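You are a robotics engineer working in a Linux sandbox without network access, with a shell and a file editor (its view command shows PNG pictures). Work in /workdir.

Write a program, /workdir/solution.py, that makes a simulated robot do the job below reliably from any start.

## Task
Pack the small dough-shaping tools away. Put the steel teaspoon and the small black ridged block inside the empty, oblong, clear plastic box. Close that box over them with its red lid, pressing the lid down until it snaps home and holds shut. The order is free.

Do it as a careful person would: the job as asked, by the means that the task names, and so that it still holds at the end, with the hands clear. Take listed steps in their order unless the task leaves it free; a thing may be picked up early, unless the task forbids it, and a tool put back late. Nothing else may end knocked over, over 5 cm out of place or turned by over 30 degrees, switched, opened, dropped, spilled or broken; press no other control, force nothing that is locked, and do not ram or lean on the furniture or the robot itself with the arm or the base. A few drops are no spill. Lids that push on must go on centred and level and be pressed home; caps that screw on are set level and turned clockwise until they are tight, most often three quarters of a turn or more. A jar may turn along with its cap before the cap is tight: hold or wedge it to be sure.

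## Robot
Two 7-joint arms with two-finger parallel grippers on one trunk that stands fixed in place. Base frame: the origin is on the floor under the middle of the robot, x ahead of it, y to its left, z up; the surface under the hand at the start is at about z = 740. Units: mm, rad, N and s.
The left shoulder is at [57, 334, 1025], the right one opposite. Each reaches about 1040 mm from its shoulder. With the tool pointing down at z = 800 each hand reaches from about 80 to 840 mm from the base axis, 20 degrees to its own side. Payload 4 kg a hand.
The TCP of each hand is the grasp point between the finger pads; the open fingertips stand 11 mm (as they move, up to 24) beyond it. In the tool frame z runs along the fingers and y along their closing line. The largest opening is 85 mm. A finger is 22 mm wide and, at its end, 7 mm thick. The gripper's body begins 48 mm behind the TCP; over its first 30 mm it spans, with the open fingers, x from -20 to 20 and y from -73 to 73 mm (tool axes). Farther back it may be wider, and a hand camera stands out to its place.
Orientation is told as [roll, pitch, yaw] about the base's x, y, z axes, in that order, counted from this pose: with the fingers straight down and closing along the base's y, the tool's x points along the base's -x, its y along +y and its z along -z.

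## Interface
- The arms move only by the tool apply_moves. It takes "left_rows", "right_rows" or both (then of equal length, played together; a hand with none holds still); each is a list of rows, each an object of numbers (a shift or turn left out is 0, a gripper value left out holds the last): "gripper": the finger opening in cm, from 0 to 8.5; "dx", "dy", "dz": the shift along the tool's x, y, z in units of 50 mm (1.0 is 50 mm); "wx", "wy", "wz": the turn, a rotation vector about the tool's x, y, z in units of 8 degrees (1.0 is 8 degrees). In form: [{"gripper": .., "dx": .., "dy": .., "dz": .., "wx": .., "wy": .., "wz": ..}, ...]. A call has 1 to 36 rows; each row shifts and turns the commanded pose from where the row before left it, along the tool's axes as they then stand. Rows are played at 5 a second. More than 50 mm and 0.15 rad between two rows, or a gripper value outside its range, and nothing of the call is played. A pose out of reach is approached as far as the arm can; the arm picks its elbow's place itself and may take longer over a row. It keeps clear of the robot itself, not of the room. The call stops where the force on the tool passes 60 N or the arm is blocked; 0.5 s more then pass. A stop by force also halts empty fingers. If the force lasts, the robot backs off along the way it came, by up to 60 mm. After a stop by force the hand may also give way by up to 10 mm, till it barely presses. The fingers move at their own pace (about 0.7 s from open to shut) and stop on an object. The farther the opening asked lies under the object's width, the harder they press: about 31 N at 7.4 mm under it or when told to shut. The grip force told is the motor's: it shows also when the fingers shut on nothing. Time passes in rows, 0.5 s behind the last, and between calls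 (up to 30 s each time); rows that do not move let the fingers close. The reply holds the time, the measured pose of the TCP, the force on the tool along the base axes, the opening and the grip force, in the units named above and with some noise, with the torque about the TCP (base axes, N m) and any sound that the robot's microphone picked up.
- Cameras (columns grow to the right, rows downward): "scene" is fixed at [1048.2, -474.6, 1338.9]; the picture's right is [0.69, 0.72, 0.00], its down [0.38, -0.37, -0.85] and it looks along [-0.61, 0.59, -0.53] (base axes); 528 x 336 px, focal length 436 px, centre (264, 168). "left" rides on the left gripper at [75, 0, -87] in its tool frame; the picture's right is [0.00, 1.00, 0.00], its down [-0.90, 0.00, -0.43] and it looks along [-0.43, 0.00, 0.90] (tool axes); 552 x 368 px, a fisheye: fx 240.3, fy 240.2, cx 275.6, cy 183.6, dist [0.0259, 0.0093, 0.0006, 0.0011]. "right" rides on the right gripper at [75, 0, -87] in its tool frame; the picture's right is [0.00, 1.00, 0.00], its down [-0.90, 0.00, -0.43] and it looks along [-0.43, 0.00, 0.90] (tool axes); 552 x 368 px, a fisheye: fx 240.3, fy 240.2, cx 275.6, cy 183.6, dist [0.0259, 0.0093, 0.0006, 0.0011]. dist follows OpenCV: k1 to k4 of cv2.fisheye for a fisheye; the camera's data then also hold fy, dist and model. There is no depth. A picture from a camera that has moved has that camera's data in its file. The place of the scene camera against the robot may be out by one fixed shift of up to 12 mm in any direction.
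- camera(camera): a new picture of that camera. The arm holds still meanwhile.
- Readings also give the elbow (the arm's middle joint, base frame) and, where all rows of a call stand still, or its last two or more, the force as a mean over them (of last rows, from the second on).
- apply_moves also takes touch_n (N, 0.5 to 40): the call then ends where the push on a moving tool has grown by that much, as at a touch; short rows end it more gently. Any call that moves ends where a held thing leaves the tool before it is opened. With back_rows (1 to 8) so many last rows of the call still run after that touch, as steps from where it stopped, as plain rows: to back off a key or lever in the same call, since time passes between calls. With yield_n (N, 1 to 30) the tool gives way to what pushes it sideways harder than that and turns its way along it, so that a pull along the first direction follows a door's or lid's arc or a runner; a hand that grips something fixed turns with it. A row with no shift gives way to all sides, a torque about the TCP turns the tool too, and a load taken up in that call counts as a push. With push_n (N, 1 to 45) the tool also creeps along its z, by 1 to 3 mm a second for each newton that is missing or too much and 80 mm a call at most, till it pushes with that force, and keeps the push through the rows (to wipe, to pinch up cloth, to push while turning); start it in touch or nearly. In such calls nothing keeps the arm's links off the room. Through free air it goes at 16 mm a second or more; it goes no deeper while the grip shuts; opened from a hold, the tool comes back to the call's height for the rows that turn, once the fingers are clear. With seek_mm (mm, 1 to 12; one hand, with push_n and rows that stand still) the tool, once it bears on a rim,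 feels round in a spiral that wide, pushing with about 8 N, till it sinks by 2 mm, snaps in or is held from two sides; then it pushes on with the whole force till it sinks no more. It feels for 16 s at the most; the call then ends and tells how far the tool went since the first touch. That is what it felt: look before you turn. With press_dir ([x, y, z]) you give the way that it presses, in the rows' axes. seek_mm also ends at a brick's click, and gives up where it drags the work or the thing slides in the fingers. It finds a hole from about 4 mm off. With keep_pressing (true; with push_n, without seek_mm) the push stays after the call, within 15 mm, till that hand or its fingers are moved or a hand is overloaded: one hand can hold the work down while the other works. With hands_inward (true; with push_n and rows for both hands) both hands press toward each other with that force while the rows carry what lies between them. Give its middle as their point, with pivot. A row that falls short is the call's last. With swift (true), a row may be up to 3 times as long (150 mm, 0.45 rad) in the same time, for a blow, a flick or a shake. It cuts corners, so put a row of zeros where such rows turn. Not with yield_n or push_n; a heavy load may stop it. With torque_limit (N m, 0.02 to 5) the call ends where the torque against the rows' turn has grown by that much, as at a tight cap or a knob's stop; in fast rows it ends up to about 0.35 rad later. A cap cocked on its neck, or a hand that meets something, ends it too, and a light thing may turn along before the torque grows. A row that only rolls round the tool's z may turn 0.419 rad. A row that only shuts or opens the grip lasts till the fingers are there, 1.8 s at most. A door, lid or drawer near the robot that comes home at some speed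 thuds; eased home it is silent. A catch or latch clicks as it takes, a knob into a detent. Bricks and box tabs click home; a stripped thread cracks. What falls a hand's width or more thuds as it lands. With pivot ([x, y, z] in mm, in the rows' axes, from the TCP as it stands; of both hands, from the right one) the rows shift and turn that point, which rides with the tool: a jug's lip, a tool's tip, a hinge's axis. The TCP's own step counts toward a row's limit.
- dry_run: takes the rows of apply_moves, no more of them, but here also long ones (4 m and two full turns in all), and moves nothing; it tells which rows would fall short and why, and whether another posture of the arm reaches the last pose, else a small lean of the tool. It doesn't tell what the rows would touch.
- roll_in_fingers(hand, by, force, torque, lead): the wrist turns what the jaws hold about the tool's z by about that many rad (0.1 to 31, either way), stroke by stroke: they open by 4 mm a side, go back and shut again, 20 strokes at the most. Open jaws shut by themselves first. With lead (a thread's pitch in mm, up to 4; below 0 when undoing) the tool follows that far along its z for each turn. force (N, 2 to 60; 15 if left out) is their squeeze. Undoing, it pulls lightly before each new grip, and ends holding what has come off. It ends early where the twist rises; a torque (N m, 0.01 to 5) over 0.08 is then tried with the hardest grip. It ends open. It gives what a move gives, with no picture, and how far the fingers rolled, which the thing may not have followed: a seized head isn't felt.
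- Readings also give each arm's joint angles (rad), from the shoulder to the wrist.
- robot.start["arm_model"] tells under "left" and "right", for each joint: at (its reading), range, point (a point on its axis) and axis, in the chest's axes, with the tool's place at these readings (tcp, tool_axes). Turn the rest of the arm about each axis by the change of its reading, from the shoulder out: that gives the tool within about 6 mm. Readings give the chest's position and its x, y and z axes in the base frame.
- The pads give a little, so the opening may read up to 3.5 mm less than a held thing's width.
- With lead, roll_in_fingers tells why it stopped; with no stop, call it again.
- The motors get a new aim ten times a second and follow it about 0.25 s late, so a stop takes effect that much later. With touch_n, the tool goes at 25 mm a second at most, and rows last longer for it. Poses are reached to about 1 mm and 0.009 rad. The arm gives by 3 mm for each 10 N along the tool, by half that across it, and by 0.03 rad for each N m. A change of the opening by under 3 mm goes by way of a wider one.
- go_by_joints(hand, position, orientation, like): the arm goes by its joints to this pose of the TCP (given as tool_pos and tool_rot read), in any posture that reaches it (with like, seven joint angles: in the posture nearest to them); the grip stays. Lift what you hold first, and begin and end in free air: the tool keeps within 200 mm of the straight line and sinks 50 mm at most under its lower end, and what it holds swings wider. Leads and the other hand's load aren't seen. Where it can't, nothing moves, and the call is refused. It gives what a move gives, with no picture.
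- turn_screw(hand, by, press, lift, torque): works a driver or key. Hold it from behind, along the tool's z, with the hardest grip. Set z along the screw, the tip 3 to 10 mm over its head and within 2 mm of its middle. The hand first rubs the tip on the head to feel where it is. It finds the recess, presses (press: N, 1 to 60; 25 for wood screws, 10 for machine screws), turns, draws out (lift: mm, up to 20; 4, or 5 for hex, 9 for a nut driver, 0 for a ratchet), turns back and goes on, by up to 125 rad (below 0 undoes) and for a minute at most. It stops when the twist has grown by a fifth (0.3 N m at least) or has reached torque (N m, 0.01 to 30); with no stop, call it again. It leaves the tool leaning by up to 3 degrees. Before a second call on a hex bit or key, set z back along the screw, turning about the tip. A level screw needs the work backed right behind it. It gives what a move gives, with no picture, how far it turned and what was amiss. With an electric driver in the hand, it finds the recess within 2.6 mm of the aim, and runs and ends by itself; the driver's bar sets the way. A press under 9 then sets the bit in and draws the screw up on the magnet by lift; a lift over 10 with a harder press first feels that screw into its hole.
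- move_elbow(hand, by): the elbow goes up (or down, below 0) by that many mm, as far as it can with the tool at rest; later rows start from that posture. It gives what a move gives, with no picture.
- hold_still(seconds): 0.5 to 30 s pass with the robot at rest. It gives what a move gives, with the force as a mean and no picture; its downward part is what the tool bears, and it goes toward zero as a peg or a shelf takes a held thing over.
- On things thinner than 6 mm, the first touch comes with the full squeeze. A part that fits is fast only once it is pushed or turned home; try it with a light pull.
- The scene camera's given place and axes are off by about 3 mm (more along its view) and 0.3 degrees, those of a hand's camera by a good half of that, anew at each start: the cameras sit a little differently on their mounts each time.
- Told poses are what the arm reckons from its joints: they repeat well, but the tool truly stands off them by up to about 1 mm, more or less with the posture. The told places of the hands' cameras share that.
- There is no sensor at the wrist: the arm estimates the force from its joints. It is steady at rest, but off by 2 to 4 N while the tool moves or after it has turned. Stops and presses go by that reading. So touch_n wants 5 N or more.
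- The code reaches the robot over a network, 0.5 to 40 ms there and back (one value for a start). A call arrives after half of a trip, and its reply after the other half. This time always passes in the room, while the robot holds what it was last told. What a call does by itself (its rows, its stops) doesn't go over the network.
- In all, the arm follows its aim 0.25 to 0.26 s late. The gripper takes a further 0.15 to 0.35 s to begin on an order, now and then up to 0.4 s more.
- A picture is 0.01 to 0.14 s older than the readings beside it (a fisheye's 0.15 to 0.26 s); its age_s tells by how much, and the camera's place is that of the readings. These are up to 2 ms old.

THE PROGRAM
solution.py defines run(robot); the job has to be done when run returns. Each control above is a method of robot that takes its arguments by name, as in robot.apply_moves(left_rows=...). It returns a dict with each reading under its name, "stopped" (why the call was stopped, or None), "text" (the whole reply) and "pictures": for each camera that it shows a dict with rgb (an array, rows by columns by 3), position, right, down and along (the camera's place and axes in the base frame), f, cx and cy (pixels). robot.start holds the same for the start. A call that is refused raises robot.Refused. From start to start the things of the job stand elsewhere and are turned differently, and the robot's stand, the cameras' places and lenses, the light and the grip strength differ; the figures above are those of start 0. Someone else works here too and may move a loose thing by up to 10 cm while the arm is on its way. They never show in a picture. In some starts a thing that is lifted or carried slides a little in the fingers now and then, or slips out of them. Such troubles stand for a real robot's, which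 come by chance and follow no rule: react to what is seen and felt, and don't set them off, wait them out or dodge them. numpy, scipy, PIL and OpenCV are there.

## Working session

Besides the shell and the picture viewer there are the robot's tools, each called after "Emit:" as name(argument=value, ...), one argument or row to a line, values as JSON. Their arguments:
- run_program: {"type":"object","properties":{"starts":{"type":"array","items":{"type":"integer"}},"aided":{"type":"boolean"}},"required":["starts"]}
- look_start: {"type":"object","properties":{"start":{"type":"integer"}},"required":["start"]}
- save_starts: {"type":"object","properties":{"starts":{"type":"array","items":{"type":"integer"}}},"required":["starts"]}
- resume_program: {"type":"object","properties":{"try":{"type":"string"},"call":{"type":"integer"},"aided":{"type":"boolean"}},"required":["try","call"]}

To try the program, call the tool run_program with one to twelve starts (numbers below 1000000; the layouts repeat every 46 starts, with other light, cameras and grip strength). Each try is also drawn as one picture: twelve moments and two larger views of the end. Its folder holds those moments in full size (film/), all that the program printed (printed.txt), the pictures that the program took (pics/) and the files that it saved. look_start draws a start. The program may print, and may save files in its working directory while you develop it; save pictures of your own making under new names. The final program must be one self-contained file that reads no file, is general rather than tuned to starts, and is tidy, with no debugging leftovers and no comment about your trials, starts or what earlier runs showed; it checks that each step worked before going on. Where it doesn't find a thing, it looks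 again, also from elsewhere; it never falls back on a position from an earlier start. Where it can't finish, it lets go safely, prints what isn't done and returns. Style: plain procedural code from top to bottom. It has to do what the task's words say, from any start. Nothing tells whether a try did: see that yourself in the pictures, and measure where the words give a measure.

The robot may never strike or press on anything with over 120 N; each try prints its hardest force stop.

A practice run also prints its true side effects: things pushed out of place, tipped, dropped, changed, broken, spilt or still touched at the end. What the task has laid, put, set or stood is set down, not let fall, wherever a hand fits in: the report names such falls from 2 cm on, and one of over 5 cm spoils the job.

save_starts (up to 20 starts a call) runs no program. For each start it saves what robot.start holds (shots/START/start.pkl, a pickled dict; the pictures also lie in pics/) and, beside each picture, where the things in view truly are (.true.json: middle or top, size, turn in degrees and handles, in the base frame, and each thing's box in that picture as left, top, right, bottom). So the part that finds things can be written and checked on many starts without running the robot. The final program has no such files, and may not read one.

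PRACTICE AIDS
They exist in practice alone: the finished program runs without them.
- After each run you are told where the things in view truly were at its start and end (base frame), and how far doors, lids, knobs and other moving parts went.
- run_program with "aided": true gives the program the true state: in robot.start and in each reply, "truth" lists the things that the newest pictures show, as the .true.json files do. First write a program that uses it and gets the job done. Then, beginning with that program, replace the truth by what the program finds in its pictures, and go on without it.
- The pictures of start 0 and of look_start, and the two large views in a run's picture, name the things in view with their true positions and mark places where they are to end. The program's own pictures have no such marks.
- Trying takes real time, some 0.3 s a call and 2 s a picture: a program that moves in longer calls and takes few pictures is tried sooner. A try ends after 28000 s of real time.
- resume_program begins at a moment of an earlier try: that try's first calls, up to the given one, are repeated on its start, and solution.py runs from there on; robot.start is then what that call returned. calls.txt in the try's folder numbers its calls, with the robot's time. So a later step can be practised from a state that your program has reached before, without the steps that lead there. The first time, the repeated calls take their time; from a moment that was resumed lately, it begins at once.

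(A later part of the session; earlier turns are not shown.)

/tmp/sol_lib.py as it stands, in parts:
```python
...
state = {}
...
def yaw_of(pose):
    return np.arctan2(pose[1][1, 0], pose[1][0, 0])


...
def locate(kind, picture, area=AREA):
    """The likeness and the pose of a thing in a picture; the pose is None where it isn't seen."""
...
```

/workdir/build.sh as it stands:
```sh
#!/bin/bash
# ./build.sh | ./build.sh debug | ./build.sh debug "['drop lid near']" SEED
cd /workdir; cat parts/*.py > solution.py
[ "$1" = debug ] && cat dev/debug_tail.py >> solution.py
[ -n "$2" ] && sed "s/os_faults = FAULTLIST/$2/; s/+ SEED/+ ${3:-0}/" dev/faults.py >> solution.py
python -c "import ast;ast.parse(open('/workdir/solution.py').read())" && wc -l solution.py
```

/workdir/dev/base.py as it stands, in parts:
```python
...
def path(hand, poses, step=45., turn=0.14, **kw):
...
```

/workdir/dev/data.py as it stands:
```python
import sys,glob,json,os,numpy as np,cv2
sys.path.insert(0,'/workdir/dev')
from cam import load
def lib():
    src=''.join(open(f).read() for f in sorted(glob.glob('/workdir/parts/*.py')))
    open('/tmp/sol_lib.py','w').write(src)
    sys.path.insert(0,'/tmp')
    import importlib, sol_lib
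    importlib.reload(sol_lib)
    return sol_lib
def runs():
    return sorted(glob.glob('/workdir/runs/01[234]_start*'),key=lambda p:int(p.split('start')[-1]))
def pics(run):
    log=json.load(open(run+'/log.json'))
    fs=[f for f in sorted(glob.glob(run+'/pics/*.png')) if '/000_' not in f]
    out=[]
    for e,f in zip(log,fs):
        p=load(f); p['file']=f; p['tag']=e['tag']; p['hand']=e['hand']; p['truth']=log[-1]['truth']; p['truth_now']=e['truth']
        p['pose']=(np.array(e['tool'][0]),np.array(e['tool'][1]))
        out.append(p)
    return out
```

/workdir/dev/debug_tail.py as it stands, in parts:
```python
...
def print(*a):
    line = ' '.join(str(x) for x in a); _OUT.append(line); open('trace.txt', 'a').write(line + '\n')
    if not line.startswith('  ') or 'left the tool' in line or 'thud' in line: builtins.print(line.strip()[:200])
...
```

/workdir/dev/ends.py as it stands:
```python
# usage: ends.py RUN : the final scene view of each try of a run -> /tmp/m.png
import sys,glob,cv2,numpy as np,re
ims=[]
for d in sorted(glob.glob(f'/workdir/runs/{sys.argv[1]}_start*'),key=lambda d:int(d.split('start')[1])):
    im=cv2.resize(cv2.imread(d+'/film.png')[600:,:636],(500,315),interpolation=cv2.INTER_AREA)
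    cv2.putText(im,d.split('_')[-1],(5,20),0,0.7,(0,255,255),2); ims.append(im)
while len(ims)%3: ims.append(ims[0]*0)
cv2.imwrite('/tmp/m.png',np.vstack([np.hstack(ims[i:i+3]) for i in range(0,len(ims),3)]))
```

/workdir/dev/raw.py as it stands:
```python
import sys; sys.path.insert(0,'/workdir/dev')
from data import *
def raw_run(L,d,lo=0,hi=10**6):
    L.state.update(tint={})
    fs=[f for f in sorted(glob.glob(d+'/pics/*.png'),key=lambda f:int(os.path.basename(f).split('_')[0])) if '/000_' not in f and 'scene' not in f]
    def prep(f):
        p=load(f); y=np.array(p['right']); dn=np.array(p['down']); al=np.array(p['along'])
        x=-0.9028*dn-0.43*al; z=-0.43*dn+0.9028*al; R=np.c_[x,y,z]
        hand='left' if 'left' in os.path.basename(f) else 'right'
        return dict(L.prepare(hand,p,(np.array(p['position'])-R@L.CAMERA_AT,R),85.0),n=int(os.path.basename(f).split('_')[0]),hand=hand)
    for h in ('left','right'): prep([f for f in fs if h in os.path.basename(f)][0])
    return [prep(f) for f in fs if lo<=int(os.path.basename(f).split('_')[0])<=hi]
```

View /tmp/m.png

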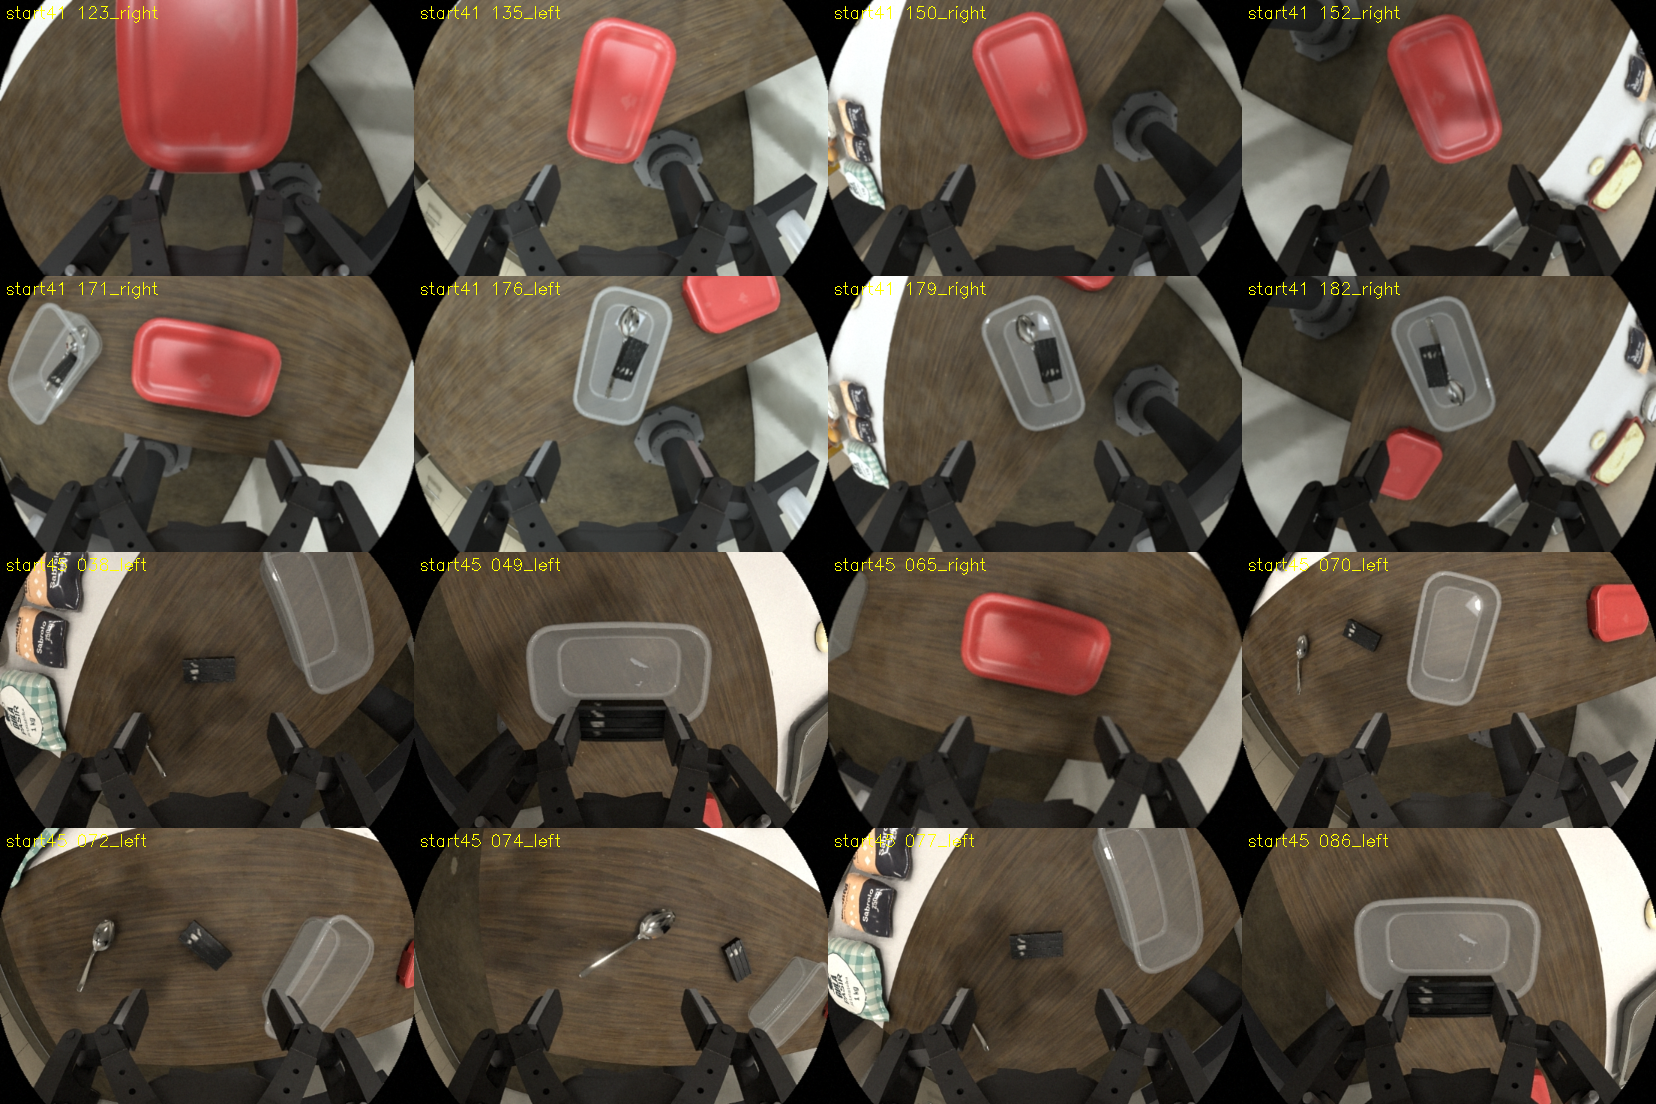

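```bash
cd /workdir && ./build.sh && awk 'length>120' solution.py; tail -22 solution.py; cp solution.py solution_final_058.py
```

```text
1405 solution.py
        rest(hand)
    return True


def run(robot):
    chest = np.array(robot.start["chest position"])
    state.update({"robot": robot, "reply": robot.start, "things": {}, "unsure": True, "tint": {},
                  "packed": [], "held": None, "snapped": False, "box shift": np.zeros(3),
                  "taken": set(), "searches": {}, "to rake": set(), "rim tries": 0,
                  "busy": set(HANDS), "opening": dict.fromkeys(HANDS, OPEN),
                  "shoulder": {hand: chest + robot.start["arm_model"][hand]["point"][1] for hand in HANDS}})
    state["aim"] = {hand: measured(hand) for hand in HANDS}
    to_do = {"putting the spoon and the block in the box": pack_tools,
             "shutting the box": shut_box,
             "sliding the box back": return_box}
    for name, step in list(to_do.items()):
        if not persist(name, step):
            print("Not done:", "; ".join(to_do))
            break
        del to_do[name]
    state["unsure"] = False
    persist("drawing the hands back", put_hands_away)
```

Emit:
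run_program(
  starts=[82,83,84,85,86,87,88,89,90,91,151,152],
)

```text
start 82: the program ran to its end; ended at 327 s after 193 calls; force stops 0; side effects: food box was pushed out of place; picture: runs/058_start82/film.png
truly, at the start (base frame, mm): teaspoon middle [651.0, 337.0, 747.0], turned -17.0 degrees; food box top [865.0, -25.0, 744.0], turned 24.0 degrees; small ridged block middle [766.0, 265.0, 746.0], turned -86.0 degrees; food box middle [865.0, -25.0, 770.0], turned 24.0 degrees
truly, at the end (base frame, mm): teaspoon middle [795.0, 52.0, 760.0], turned -5.0 degrees; food box top [796.0, 50.0, 744.0], turned -2.0 degrees; small ridged block middle [806.0, 49.0, 750.0], turned 179.0 degrees; food box middle [796.0, 50.0, 770.0], turned -2.0 degrees
While putting the spoon and the block in the box: the box is not in the grip, which reads 13.6 mm
While putting the spoon and the block in the box: the block is not in the grip, which reads 52.5 mm
While putting the spoon and the block in the box: the left hand stopped short: stopped in row 10 (left hand): the held thing left the tool; the commanded pose is now the measured one
While putting the spoon and the block in the box: the left hand stopped short: stopped in row 7 (left hand): the held thing left the tool; the commanded pose is now the measured one

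start 83: the program ran to its end; ended at 286 s after 159 calls; force stops 0; side effects: none; picture: runs/058_start83/film.png
truly, at the start (base frame, mm): teaspoon middle [758.0, 296.0, 747.0], turned -141.0 degrees; food box top [915.0, -37.0, 744.0], turned -3.0 degrees; small ridged block middle [648.0, 244.0, 746.0], turned -173.0 degrees; food box middle [915.0, -37.0, 770.0], turned -3.0 degrees; lid middle [730.0, -220.0, 753.0], turned -90.0 degrees
truly, at the end (base frame, mm): food box middle [944.0, 46.0, 770.0], turned -4.0 degrees
While putting the spoon and the block in the box: the box is not in the grip, which reads 0.0 mm
While putting the spoon and the block in the box: the block is not in the grip, which reads 0.0 mm

start 84: the program ran to its end; ended at 264 s after 156 calls; force stops 0; side effects: none; picture: runs/058_start84/film.png
truly, at the start (base frame, mm): teaspoon middle [767.0, 409.0, 747.0], turned -10.0 degrees; food box top [709.0, 75.0, 744.0], turned -65.0 degrees; small ridged block middle [845.0, 298.0, 746.0], turned 25.0 degrees; food box middle [709.0, 75.0, 770.0], turned -65.0 degrees; lid middle [730.0, -220.0, 753.0], turned -90.0 degrees
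truly, at the end (base frame, mm): teaspoon middle [712.0, 69.0, 751.0], turned -69.0 degrees; food box top [713.0, 70.0, 744.0], turned -65.0 degrees; food box middle [713.0, 70.0, 770.0], turned -65.0 degrees; lid middle [713.0, 70.0, 799.0], turned -65.0 degrees
While putting the spoon and the block in the box: the spoon is not in the grip, which reads 0.0 mm
While putting the spoon and the block in the box: the left hand stopped short: stopped in row 7 (left hand): the held thing left the tool; the commanded pose is now the measured one

start 85: the program ran to its end; ended at 303 s after 176 calls; force stops 0; side effects: none; picture: runs/058_start85/film.png
truly, at the start (base frame, mm): teaspoon middle [901.0, 142.0, 747.0], turned 3.0 degrees; food box top [772.0, 26.0, 744.0], turned 148.0 degrees; small ridged block middle [775.0, 465.0, 746.0], turned 29.0 degrees; food box middle [772.0, 26.0, 770.0], turned 148.0 degrees; lid middle [780.0, -220.0, 753.0], turned -90.0 degrees
truly, at the end (base frame, mm): food box top [760.0, 22.0, 744.0], turned 149.0 degrees; small ridged block middle [772.0, 24.0, 750.0], turned 147.0 degrees; food box middle [760.0, 22.0, 770.0], turned 149.0 degrees
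While putting the spoon and the block in the box: the left hand stopped short: stopped in row 11 (left hand): the held thing left the tool; the commanded pose is now the measured one

start 86: the program ran to its end; ended at 326 s after 178 calls; force stops 0; side effects: none; picture: runs/058_start86/film.png
truly, at the start (base frame, mm): teaspoon middle [766.0, 481.0, 747.0], turned -1.0 degrees; food box top [812.0, -86.0, 744.0], turned 90.0 degrees; small ridged block middle [960.0, 141.0, 746.0], turned -5.0 degrees; food box middle [812.0, -86.0, 770.0], turned 90.0 degrees; lid middle [780.0, -270.0, 753.0], turned -90.0 degrees
truly, at the end (base frame, mm): food box top [803.0, -82.0, 744.0], turned 96.0 degrees; food box middle [803.0, -82.0, 770.0], turned 96.0 degrees
While putting the spoon and the block in the box: the block is not in the grip, which reads 0.0 mm

start 87: the program ran to its end; ended at 220 s after 116 calls; force stops 0; side effects: none; picture: runs/058_start87/film.png
truly, at the start (base frame, mm): teaspoon middle [766.0, 233.0, 747.0], turned 20.0 degrees; food box top [688.0, 19.0, 744.0], turned 139.0 degrees; small ridged block middle [998.0, 37.0, 746.0], turned -172.0 degrees; food box middle [688.0, 19.0, 770.0], turned 139.0 degrees; lid middle [780.0, -170.0, 753.0], turned -90.0 degrees
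truly, at the end (base frame, mm): teaspoon middle [690.0, 10.0, 751.0], turned -41.0 degrees; food box top [691.0, 12.0, 744.0], turned 139.0 degrees; small ridged block middle [684.0, -2.0, 757.0], turned -49.0 degrees; food box middle [691.0, 12.0, 770.0], turned 139.0 degrees; lid middle [691.0, 12.0, 801.0], turned -41.0 degrees

start 88: the program ran to its end; ended at 170 s after 91 calls; force stops 0; side effects: none; picture: runs/058_start88/film.png
truly, at the start (base frame, mm): teaspoon middle [700.0, 436.0, 747.0], turned -129.0 degrees; food box top [627.0, 187.0, 744.0], turned 30.0 degrees; small ridged block middle [854.0, 216.0, 746.0], turned 69.0 degrees; food box middle [627.0, 187.0, 770.0], turned 30.0 degrees; lid middle [730.0, -220.0, 753.0], turned -90.0 degrees
truly, at the end (base frame, mm): teaspoon middle [631.0, 189.0, 757.0], turned -150.0 degrees; food box top [631.0, 190.0, 744.0], turned 31.0 degrees; small ridged block middle [640.0, 184.0, 750.0], turned 29.0 degrees; food box middle [631.0, 190.0, 770.0], turned 31.0 degrees; lid middle [631.0, 190.0, 799.0], turned 31.0 degrees

start 89: the program ran to its end; ended at 176 s after 92 calls; force stops 0; side effects: none; picture: runs/058_start89/film.png
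truly, at the start (base frame, mm): teaspoon middle [684.0, 369.0, 747.0], turned 38.0 degrees; food box top [687.0, 29.0, 744.0], turned 71.0 degrees; small ridged block middle [703.0, 158.0, 746.0], turned 6.0 degrees; food box middle [687.0, 29.0, 770.0], turned 71.0 degrees; lid middle [680.0, -220.0, 753.0], turned -90.0 degrees
truly, at the end (base frame, mm): teaspoon middle [692.0, 34.0, 757.0], turned -111.0 degrees; food box top [691.0, 34.0, 744.0], turned 70.0 degrees; food box middle [691.0, 34.0, 770.0], turned 70.0 degrees

start 90: the program ran to its end; ended at 227 s after 127 calls; force stops 0; side effects: none; picture: runs/058_start90/film.png
truly, at the start (base frame, mm): teaspoon middle [707.0, 112.0, 747.0], turned 179.0 degrees; food box top [737.0, -58.0, 744.0], turned 44.0 degrees; small ridged block middle [871.0, 238.0, 746.0], turned -167.0 degrees; food box middle [737.0, -58.0, 770.0], turned 44.0 degrees; lid middle [730.0, -270.0, 753.0], turned -90.0 degrees
truly, at the end (base frame, mm): teaspoon middle [747.0, -56.0, 751.0], turned -131.0 degrees; food box top [743.0, -51.0, 744.0], turned 44.0 degrees; small ridged block middle [737.0, -41.0, 755.0], turned -147.0 degrees; food box middle [743.0, -51.0, 770.0], turned 44.0 degrees; lid middle [743.0, -51.0, 799.0], turned 44.0 degrees
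While putting the spoon and the block in the box: the spoon is not in the grip, which reads 0.0 mm

start 91: the program ran to its end; ended at 296 s after 171 calls; force stops 0; side effects: none; picture: runs/058_start91/film.png
truly, at the start (base frame, mm): teaspoon middle [772.0, 443.0, 747.0], turned -45.0 degrees; food box top [930.0, 80.0, 744.0], turned -28.0 degrees; small ridged block middle [778.0, 283.0, 746.0], turned -140.0 degrees; food box middle [930.0, 80.0, 770.0], turned -28.0 degrees; lid middle [730.0, -170.0, 753.0], turned -90.0 degrees
truly, at the end (base frame, mm): food box middle [920.0, 80.0, 770.0], turned -25.0 degrees
While putting the spoon and the block in the box: the spoon is not in the grip, which reads 0.0 mm
While putting the spoon and the block in the box: the spoon is not in the grip, which reads 0.0 mm

start 151: the program ran to its end; ended at 246 s after 133 calls; force stops 0; side effects: none; picture: runs/058_start151/film.png
truly, at the start (base frame, mm): teaspoon middle [703.0, 439.0, 747.0], turned 2.0 degrees; food box top [751.0, -13.0, 744.0], turned 58.0 degrees; small ridged block middle [1005.0, 64.0, 746.0], turned -8.0 degrees; food box middle [751.0, -13.0, 770.0], turned 58.0 degrees
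truly, at the end (base frame, mm): teaspoon middle [743.0, -5.0, 759.0], turned 58.0 degrees; food box top [745.0, -7.0, 744.0], turned 58.0 degrees; food box middle [745.0, -7.0, 770.0], turned 58.0 degrees

start 152: the program ran to its end; ended at 188 s after 104 calls; force stops 0; side effects: none; picture: runs/058_start152/film.png
truly, at the start (base frame, mm): teaspoon middle [559.0, 330.0, 747.0], turned -20.0 degrees; food box top [663.0, 164.0, 744.0], turned 73.0 degrees; small ridged block middle [824.0, 3.0, 746.0], turned 111.0 degrees; food box middle [663.0, 164.0, 770.0], turned 73.0 degrees; lid middle [680.0, -220.0, 753.0], turned -90.0 degrees
truly, at the end (base frame, mm): teaspoon middle [667.0, 171.0, 751.0], turned 72.0 degrees; food box top [666.0, 171.0, 744.0], turned 73.0 degrees; food box middle [666.0, 171.0, 770.0], turned 73.0 degrees; lid middle [666.0, 171.0, 799.0], turned 73.0 degrees
```

```bash
cd /workdir; sed -n 14,50p runs/058_start82/calls.txt | xargs -d'\n' | cut -c1-1200; python - <<'E'
import sys; sys.path.insert(0,'/workdir/dev')
from raw import *
L=lib(); L.state['things']={}
P=raw_run(L,'/workdir/runs/058_start82',0,75); T=[]
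for p in P:
    s,pose=L.locate('box',p)
    print(p['n'],p['hand'],round(s,2),None if pose is None else (pose[0][:2].round(),round(np.degrees(L.yaw_of(pose)))))
    if p['n']>15 and len(T)<8:
        im=cv2.resize(p['rgb'][:,:,::-1].copy(),(414,276)); cv2.putText(im,str(p['n']),(5,18),0,0.55,(0,255,255),1); T.append(im)
cv2.imwrite('/tmp/m.png',np.vstack([np.hstack(T[i:i+4]) for i in (0,4)]))
E
```

```text
14 43.7 s apply_moves 15 43.7 s camera 16 50.0 s apply_moves 17 53.2 s apply_moves 18 53.2 s camera 19 55.7 s apply_moves 20 57.0 s apply_moves 21 58.1 s apply_moves 22 60.1 s apply_moves 23 61.4 s apply_moves 24 62.7 s apply_moves 25 64.2 s apply_moves 26 66.7 s apply_moves 27 68.2 s apply_moves 28 68.2 s camera 29 70.7 s apply_moves 30 70.7 s camera 31 74.9 s apply_moves 32 77.7 s apply_moves 33 77.7 s camera 34 79.9 s apply_moves 35 79.9 s camera 36 82.0 s apply_moves 37 82.0 s camera 38 83.3 s apply_moves 39 84.7 s apply_moves 40 85.8 s apply_moves 41 87.8 s apply_moves 42 89.4 s apply_moves 43 90.9 s apply_moves 44 92.0 s apply_moves 45 93.1 s apply_moves 46 94.0 s apply_moves 47 96.7 s apply_moves 48 98.4 s apply_moves 49 99.9 s apply_moves 50 102.7 s apply_moves
7 right 0.08 None
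9 right 0.78 (array([866., -25.]), 24)
12 right 0.69 (array([867., -23.]), 24)
16 left 0.05 None
19 left 0.62 (array([863., -26.]), 26)
21 left 0.69 (array([864., -26.]), 25)
25 right 0.79 (array([864., -23.]), 25)
38 right 0.03 None
40 right 0.72 (array([790.,  50.]), -2)
44 left 0.25 None
46 left 0.07 None
49 left 0.33 (array([794.,  60.]), -1)
68 right 0.02 None
73 left 0.69 (array([788.,  51.]), -1)
75 left 0.28 (array([792.,  58.]), 179)
```

View /workdir/runs/058_start82/film.png

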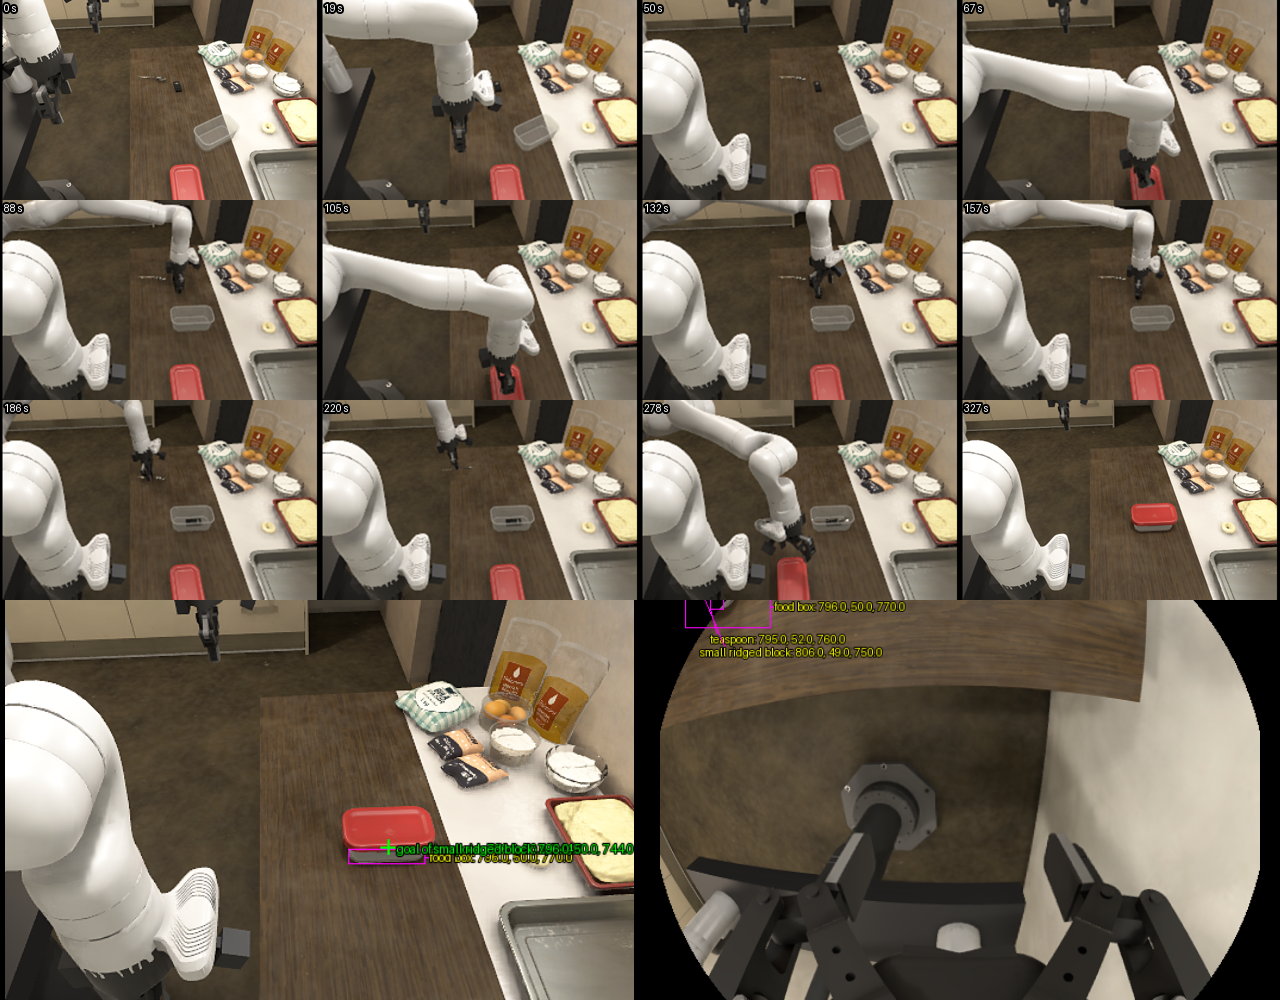

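View /tmp/m.png

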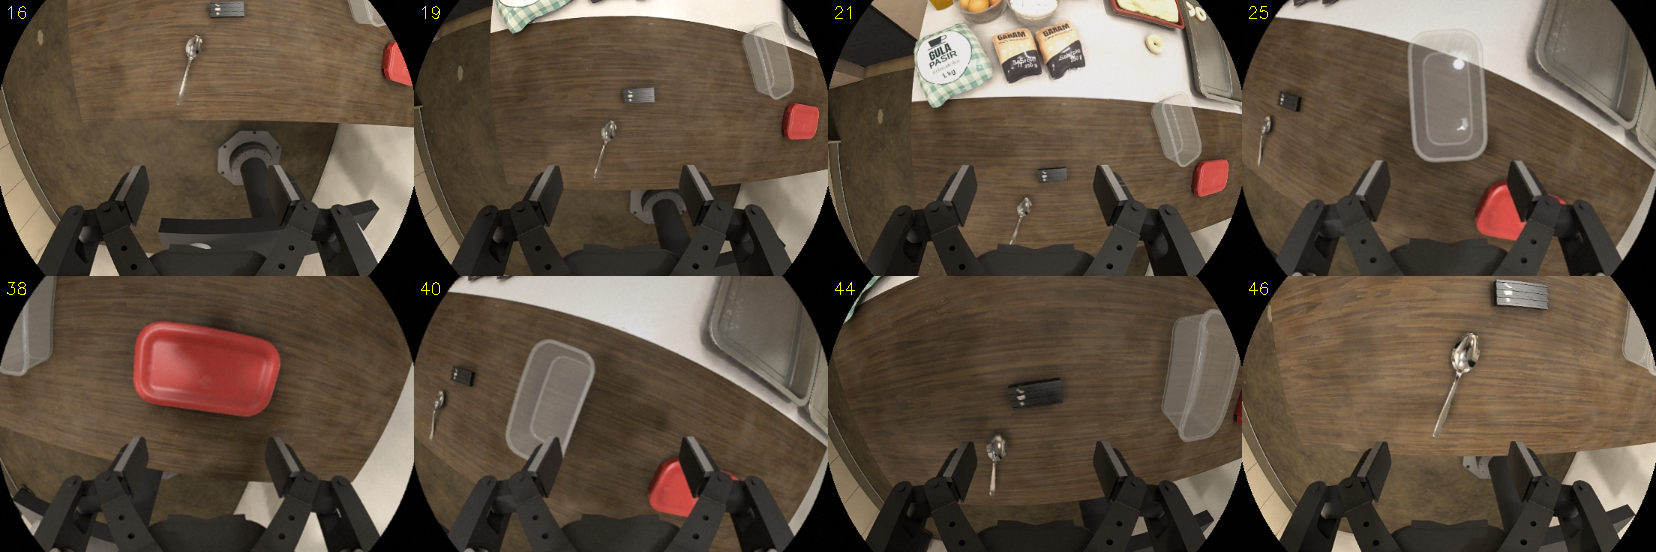

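```bash
cd /workdir && cat > solution.py <<'E'
def run(robot):
    r = robot.camera(camera="scene")
    print([(t["name"], t.get("centre"), t.get("yaw"), t.get("tilt")) for t in r["truth"] if "box" in t["name"] and "centre" in t],
          robot.start["right_tool_pos"], robot.start["right_tool_rot"], robot.start["right_grip_width"])
E
grep -E "FAULT|spot box|While" runs/031_start106/trace.txt | cut -c1-130 | head -20
```

```text
FAULT #23 drop spoon rim at gap -13
While putting the spoon and the block in the box: the left hand stopped short: the held thing left the tool (injected)
  #34 spot box at [639.3 221.2 801. ] yaw 73 err [ 0.3 -0.8] -0.4 truez 770.0 tilt 0
  #78 spot box at [638.8 220.9 801. ] yaw 73 err [-0.2 -1.1] -0.3 truez 770.0 tilt 0
  #86 spot box at [639.  221.5 801. ] yaw 73 err [ 0.  -0.5] -0.3 truez 770.0 tilt 0
```

Emit:
resume_program(
  try="runs/058_start82",
  call=20,
  aided=true,
)

```text
start 82: the program ran to its end; ended at 57 s after 1 calls; force stops 0; side effects: none; picture: runs/059_start82/film.png
truly, at the start (base frame, mm): teaspoon middle [651.0, 337.0, 747.0], turned -17.0 degrees; food box top [865.0, -25.0, 744.0], turned 24.0 degrees; small ridged block middle [766.0, 265.0, 746.0], turned -86.0 degrees; food box middle [865.0, -25.0, 770.0], turned 24.0 degrees
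truly, at the end (base frame, mm): teaspoon middle [651.0, 337.0, 747.0], turned -17.0 degrees; food box top [865.0, -25.0, 744.0], turned 24.0 degrees; small ridged block middle [766.0, 265.0, 746.0], turned -86.0 degrees; food box middle [865.0, -25.0, 770.0], turned 24.0 degrees; small piece of dough middle [1081.0, 0.0, 749.0]; lid middle [730.0, -220.0, 753.0], turned -90.0 degrees; salt bag middle [1037.0, 245.0, 756.0], turned -62.0 degrees; salt bag middle [1019.0, 343.0, 756.0], turned -80.0 degrees; steel tray middle [1126.0, -244.0, 761.0], turned -91.0 degrees; batch of dough middle [1227.0, 13.0, 767.0]; red plastic tray middle [1223.0, 11.0, 759.0], turned -91.0 degrees; clear plastic tub middle [1139.0, 305.0, 770.0], turned -90.0 degrees
[('food box', [865.0, -25.0, 770.0], 24.0, 0)] [838.1, 8.6, 882.9] [0.002, 0.48, -2.712] 35.2
```

Emit:
resume_program(
  try="runs/058_start82",
  call=21,
  aided=true,
)

```text
start 82: the program ran to its end; ended at 58 s after 1 calls; force stops 0; side effects: none; picture: runs/060_start82/film.png
truly, at the start (base frame, mm): teaspoon middle [651.0, 337.0, 747.0], turned -17.0 degrees; food box top [865.0, -25.0, 744.0], turned 24.0 degrees; small ridged block middle [766.0, 265.0, 746.0], turned -86.0 degrees; food box middle [865.0, -25.0, 770.0], turned 24.0 degrees
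truly, at the end (base frame, mm): teaspoon middle [651.0, 337.0, 747.0], turned -17.0 degrees; food box top [811.0, 2.0, 744.0], turned 25.0 degrees; small ridged block middle [766.0, 265.0, 746.0], turned -86.0 degrees; food box middle [811.0, 2.0, 770.0], turned 25.0 degrees; small piece of dough middle [1081.0, 0.0, 749.0]; lid middle [730.0, -220.0, 753.0], turned -90.0 degrees; salt bag middle [1037.0, 245.0, 756.0], turned -62.0 degrees; salt bag middle [1019.0, 343.0, 756.0], turned -80.0 degrees; steel tray middle [1126.0, -244.0, 761.0], turned -91.0 degrees; batch of dough middle [1227.0, 13.0, 767.0]; red plastic tray middle [1223.0, 11.0, 759.0], turned -91.0 degrees; clear plastic tub middle [1139.0, 305.0, 770.0], turned -90.0 degrees
[('food box', [811.0, 2.0, 770.0], 25.0, 0)] [838.8, 8.6, 828.0] [0.002, 0.482, -2.712] 35.2
```

Emit:
resume_program(
  try="runs/058_start82",
  call=22,
  aided=true,
)

```text
start 82: the program ran to its end; ended at 60 s after 1 calls; force stops 0; side effects: none; picture: runs/061_start82/film.png
truly, at the start (base frame, mm): teaspoon middle [651.0, 337.0, 747.0], turned -17.0 degrees; food box top [865.0, -25.0, 744.0], turned 24.0 degrees; small ridged block middle [766.0, 265.0, 746.0], turned -86.0 degrees; food box middle [865.0, -25.0, 770.0], turned 24.0 degrees
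truly, at the end (base frame, mm): teaspoon middle [651.0, 337.0, 747.0], turned -17.0 degrees; food box top [776.0, 20.0, 744.0], turned 25.0 degrees; small ridged block middle [766.0, 265.0, 746.0], turned -86.0 degrees; food box middle [776.0, 20.0, 770.0], turned 25.0 degrees; small piece of dough middle [1081.0, 0.0, 749.0]; lid middle [730.0, -220.0, 753.0], turned -90.0 degrees; salt bag middle [1037.0, 245.0, 756.0], turned -62.0 degrees; salt bag middle [1019.0, 343.0, 756.0], turned -80.0 degrees; steel tray middle [1126.0, -244.0, 761.0], turned -91.0 degrees; red plastic tray middle [1223.0, 11.0, 759.0], turned -91.0 degrees; batch of dough middle [1227.0, 13.0, 767.0]; clear plastic tub middle [1139.0, 305.0, 770.0], turned -90.0 degrees; glass bowl middle [1239.0, 205.0, 768.0], turned -90.0 degrees; dough ring middle [1247.0, -173.0, 749.0]
[('food box', [776.0, 20.0, 770.0], 25.0, 0)] [838.1, 9.0, 802.4] [0.002, 0.48, -2.712] 35.2
```

Emit:
resume_program(
  try="runs/058_start82",
  call=23,
  aided=true,
)

```text
start 82: the program ran to its end; ended at 61 s after 1 calls; force stops 0; side effects: food box was pushed out of place; food box is still touched; picture: runs/062_start82/film.png
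truly, at the start (base frame, mm): teaspoon middle [651.0, 337.0, 747.0], turned -17.0 degrees; food box top [865.0, -25.0, 744.0], turned 24.0 degrees; small ridged block middle [766.0, 265.0, 746.0], turned -86.0 degrees; food box middle [865.0, -25.0, 770.0], turned 24.0 degrees
truly, at the end (base frame, mm): teaspoon middle [651.0, 337.0, 747.0], turned -17.0 degrees; food box top [789.0, 51.0, 745.0], turned -1.0 degrees; small ridged block middle [766.0, 265.0, 746.0], turned -86.0 degrees; food box middle [789.0, 50.0, 772.0], turned -1.0 degrees; small piece of dough middle [1081.0, 0.0, 749.0]; lid middle [730.0, -220.0, 753.0], turned -90.0 degrees; salt bag middle [1037.0, 245.0, 756.0], turned -62.0 degrees; salt bag middle [1019.0, 343.0, 756.0], turned -80.0 degrees; steel tray middle [1126.0, -244.0, 761.0], turned -91.0 degrees; red plastic tray middle [1223.0, 11.0, 759.0], turned -91.0 degrees; batch of dough middle [1227.0, 13.0, 767.0]; clear plastic tub middle [1139.0, 305.0, 770.0], turned -90.0 degrees; glass bowl middle [1239.0, 205.0, 768.0], turned -90.0 degrees
[('food box', [789.0, 50.0, 772.0], -1.0, 2)] [838.2, 9.2, 802.6] [0.002, 0.478, -2.714] 13.6
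```

Emit:
resume_program(
  try="runs/058_start82",
  call=26,
  aided=true,
)

```text
start 82: the program ran to its end; ended at 67 s after 1 calls; force stops 0; side effects: food box was pushed out of place; picture: runs/063_start82/film.png
truly, at the start (base frame, mm): teaspoon middle [651.0, 337.0, 747.0], turned -17.0 degrees; food box top [865.0, -25.0, 744.0], turned 24.0 degrees; small ridged block middle [766.0, 265.0, 746.0], turned -86.0 degrees; food box middle [865.0, -25.0, 770.0], turned 24.0 degrees
truly, at the end (base frame, mm): teaspoon middle [651.0, 337.0, 747.0], turned -17.0 degrees; food box top [790.0, 50.0, 744.0], turned -1.0 degrees; small ridged block middle [766.0, 265.0, 746.0], turned -86.0 degrees; food box middle [790.0, 50.0, 770.0], turned -1.0 degrees; lid middle [730.0, -220.0, 753.0], turned -90.0 degrees; steel tray middle [1126.0, -244.0, 761.0], turned -91.0 degrees
[('food box', [790.0, 50.0, 770.0], -1.0, 0)] [698.4, -225.2, 871.3] [-0.002, 0.004, -2.972] 35.5
```

```bash
cd /workdir && ./build.sh
```

```text
1405 solution.py
```

```bash
cd /workdir && cmp solution.py solution_final_058.py && echo same && ls && ls runs | tail -20 && python dev/ends.py 058 && python dev/inside.py 058
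```

```text
same
build.sh
dev
parts
parts_bak_031
parts_bak_056
pics
runs
shots
solution.py
solution_final_056.py
solution_final_058.py
start0
056_start44
056_start45
057_start36
058_start151
058_start152
058_start82
058_start83
058_start84
058_start85
058_start86
058_start87
058_start88
058_start89
058_start90
058_start91
059_start82
060_start82
061_start82
062_start82
063_start82
```

```bash
cd /workdir; wc -l parts/*
```

```text
   53 parts/a_head.py
   98 parts/b_geom.py
  133 parts/c_motion.py
  311 parts/d_vision.py
  124 parts/e_look.py
  287 parts/f_plan.py
  399 parts/g_task.py
 1405 total
```

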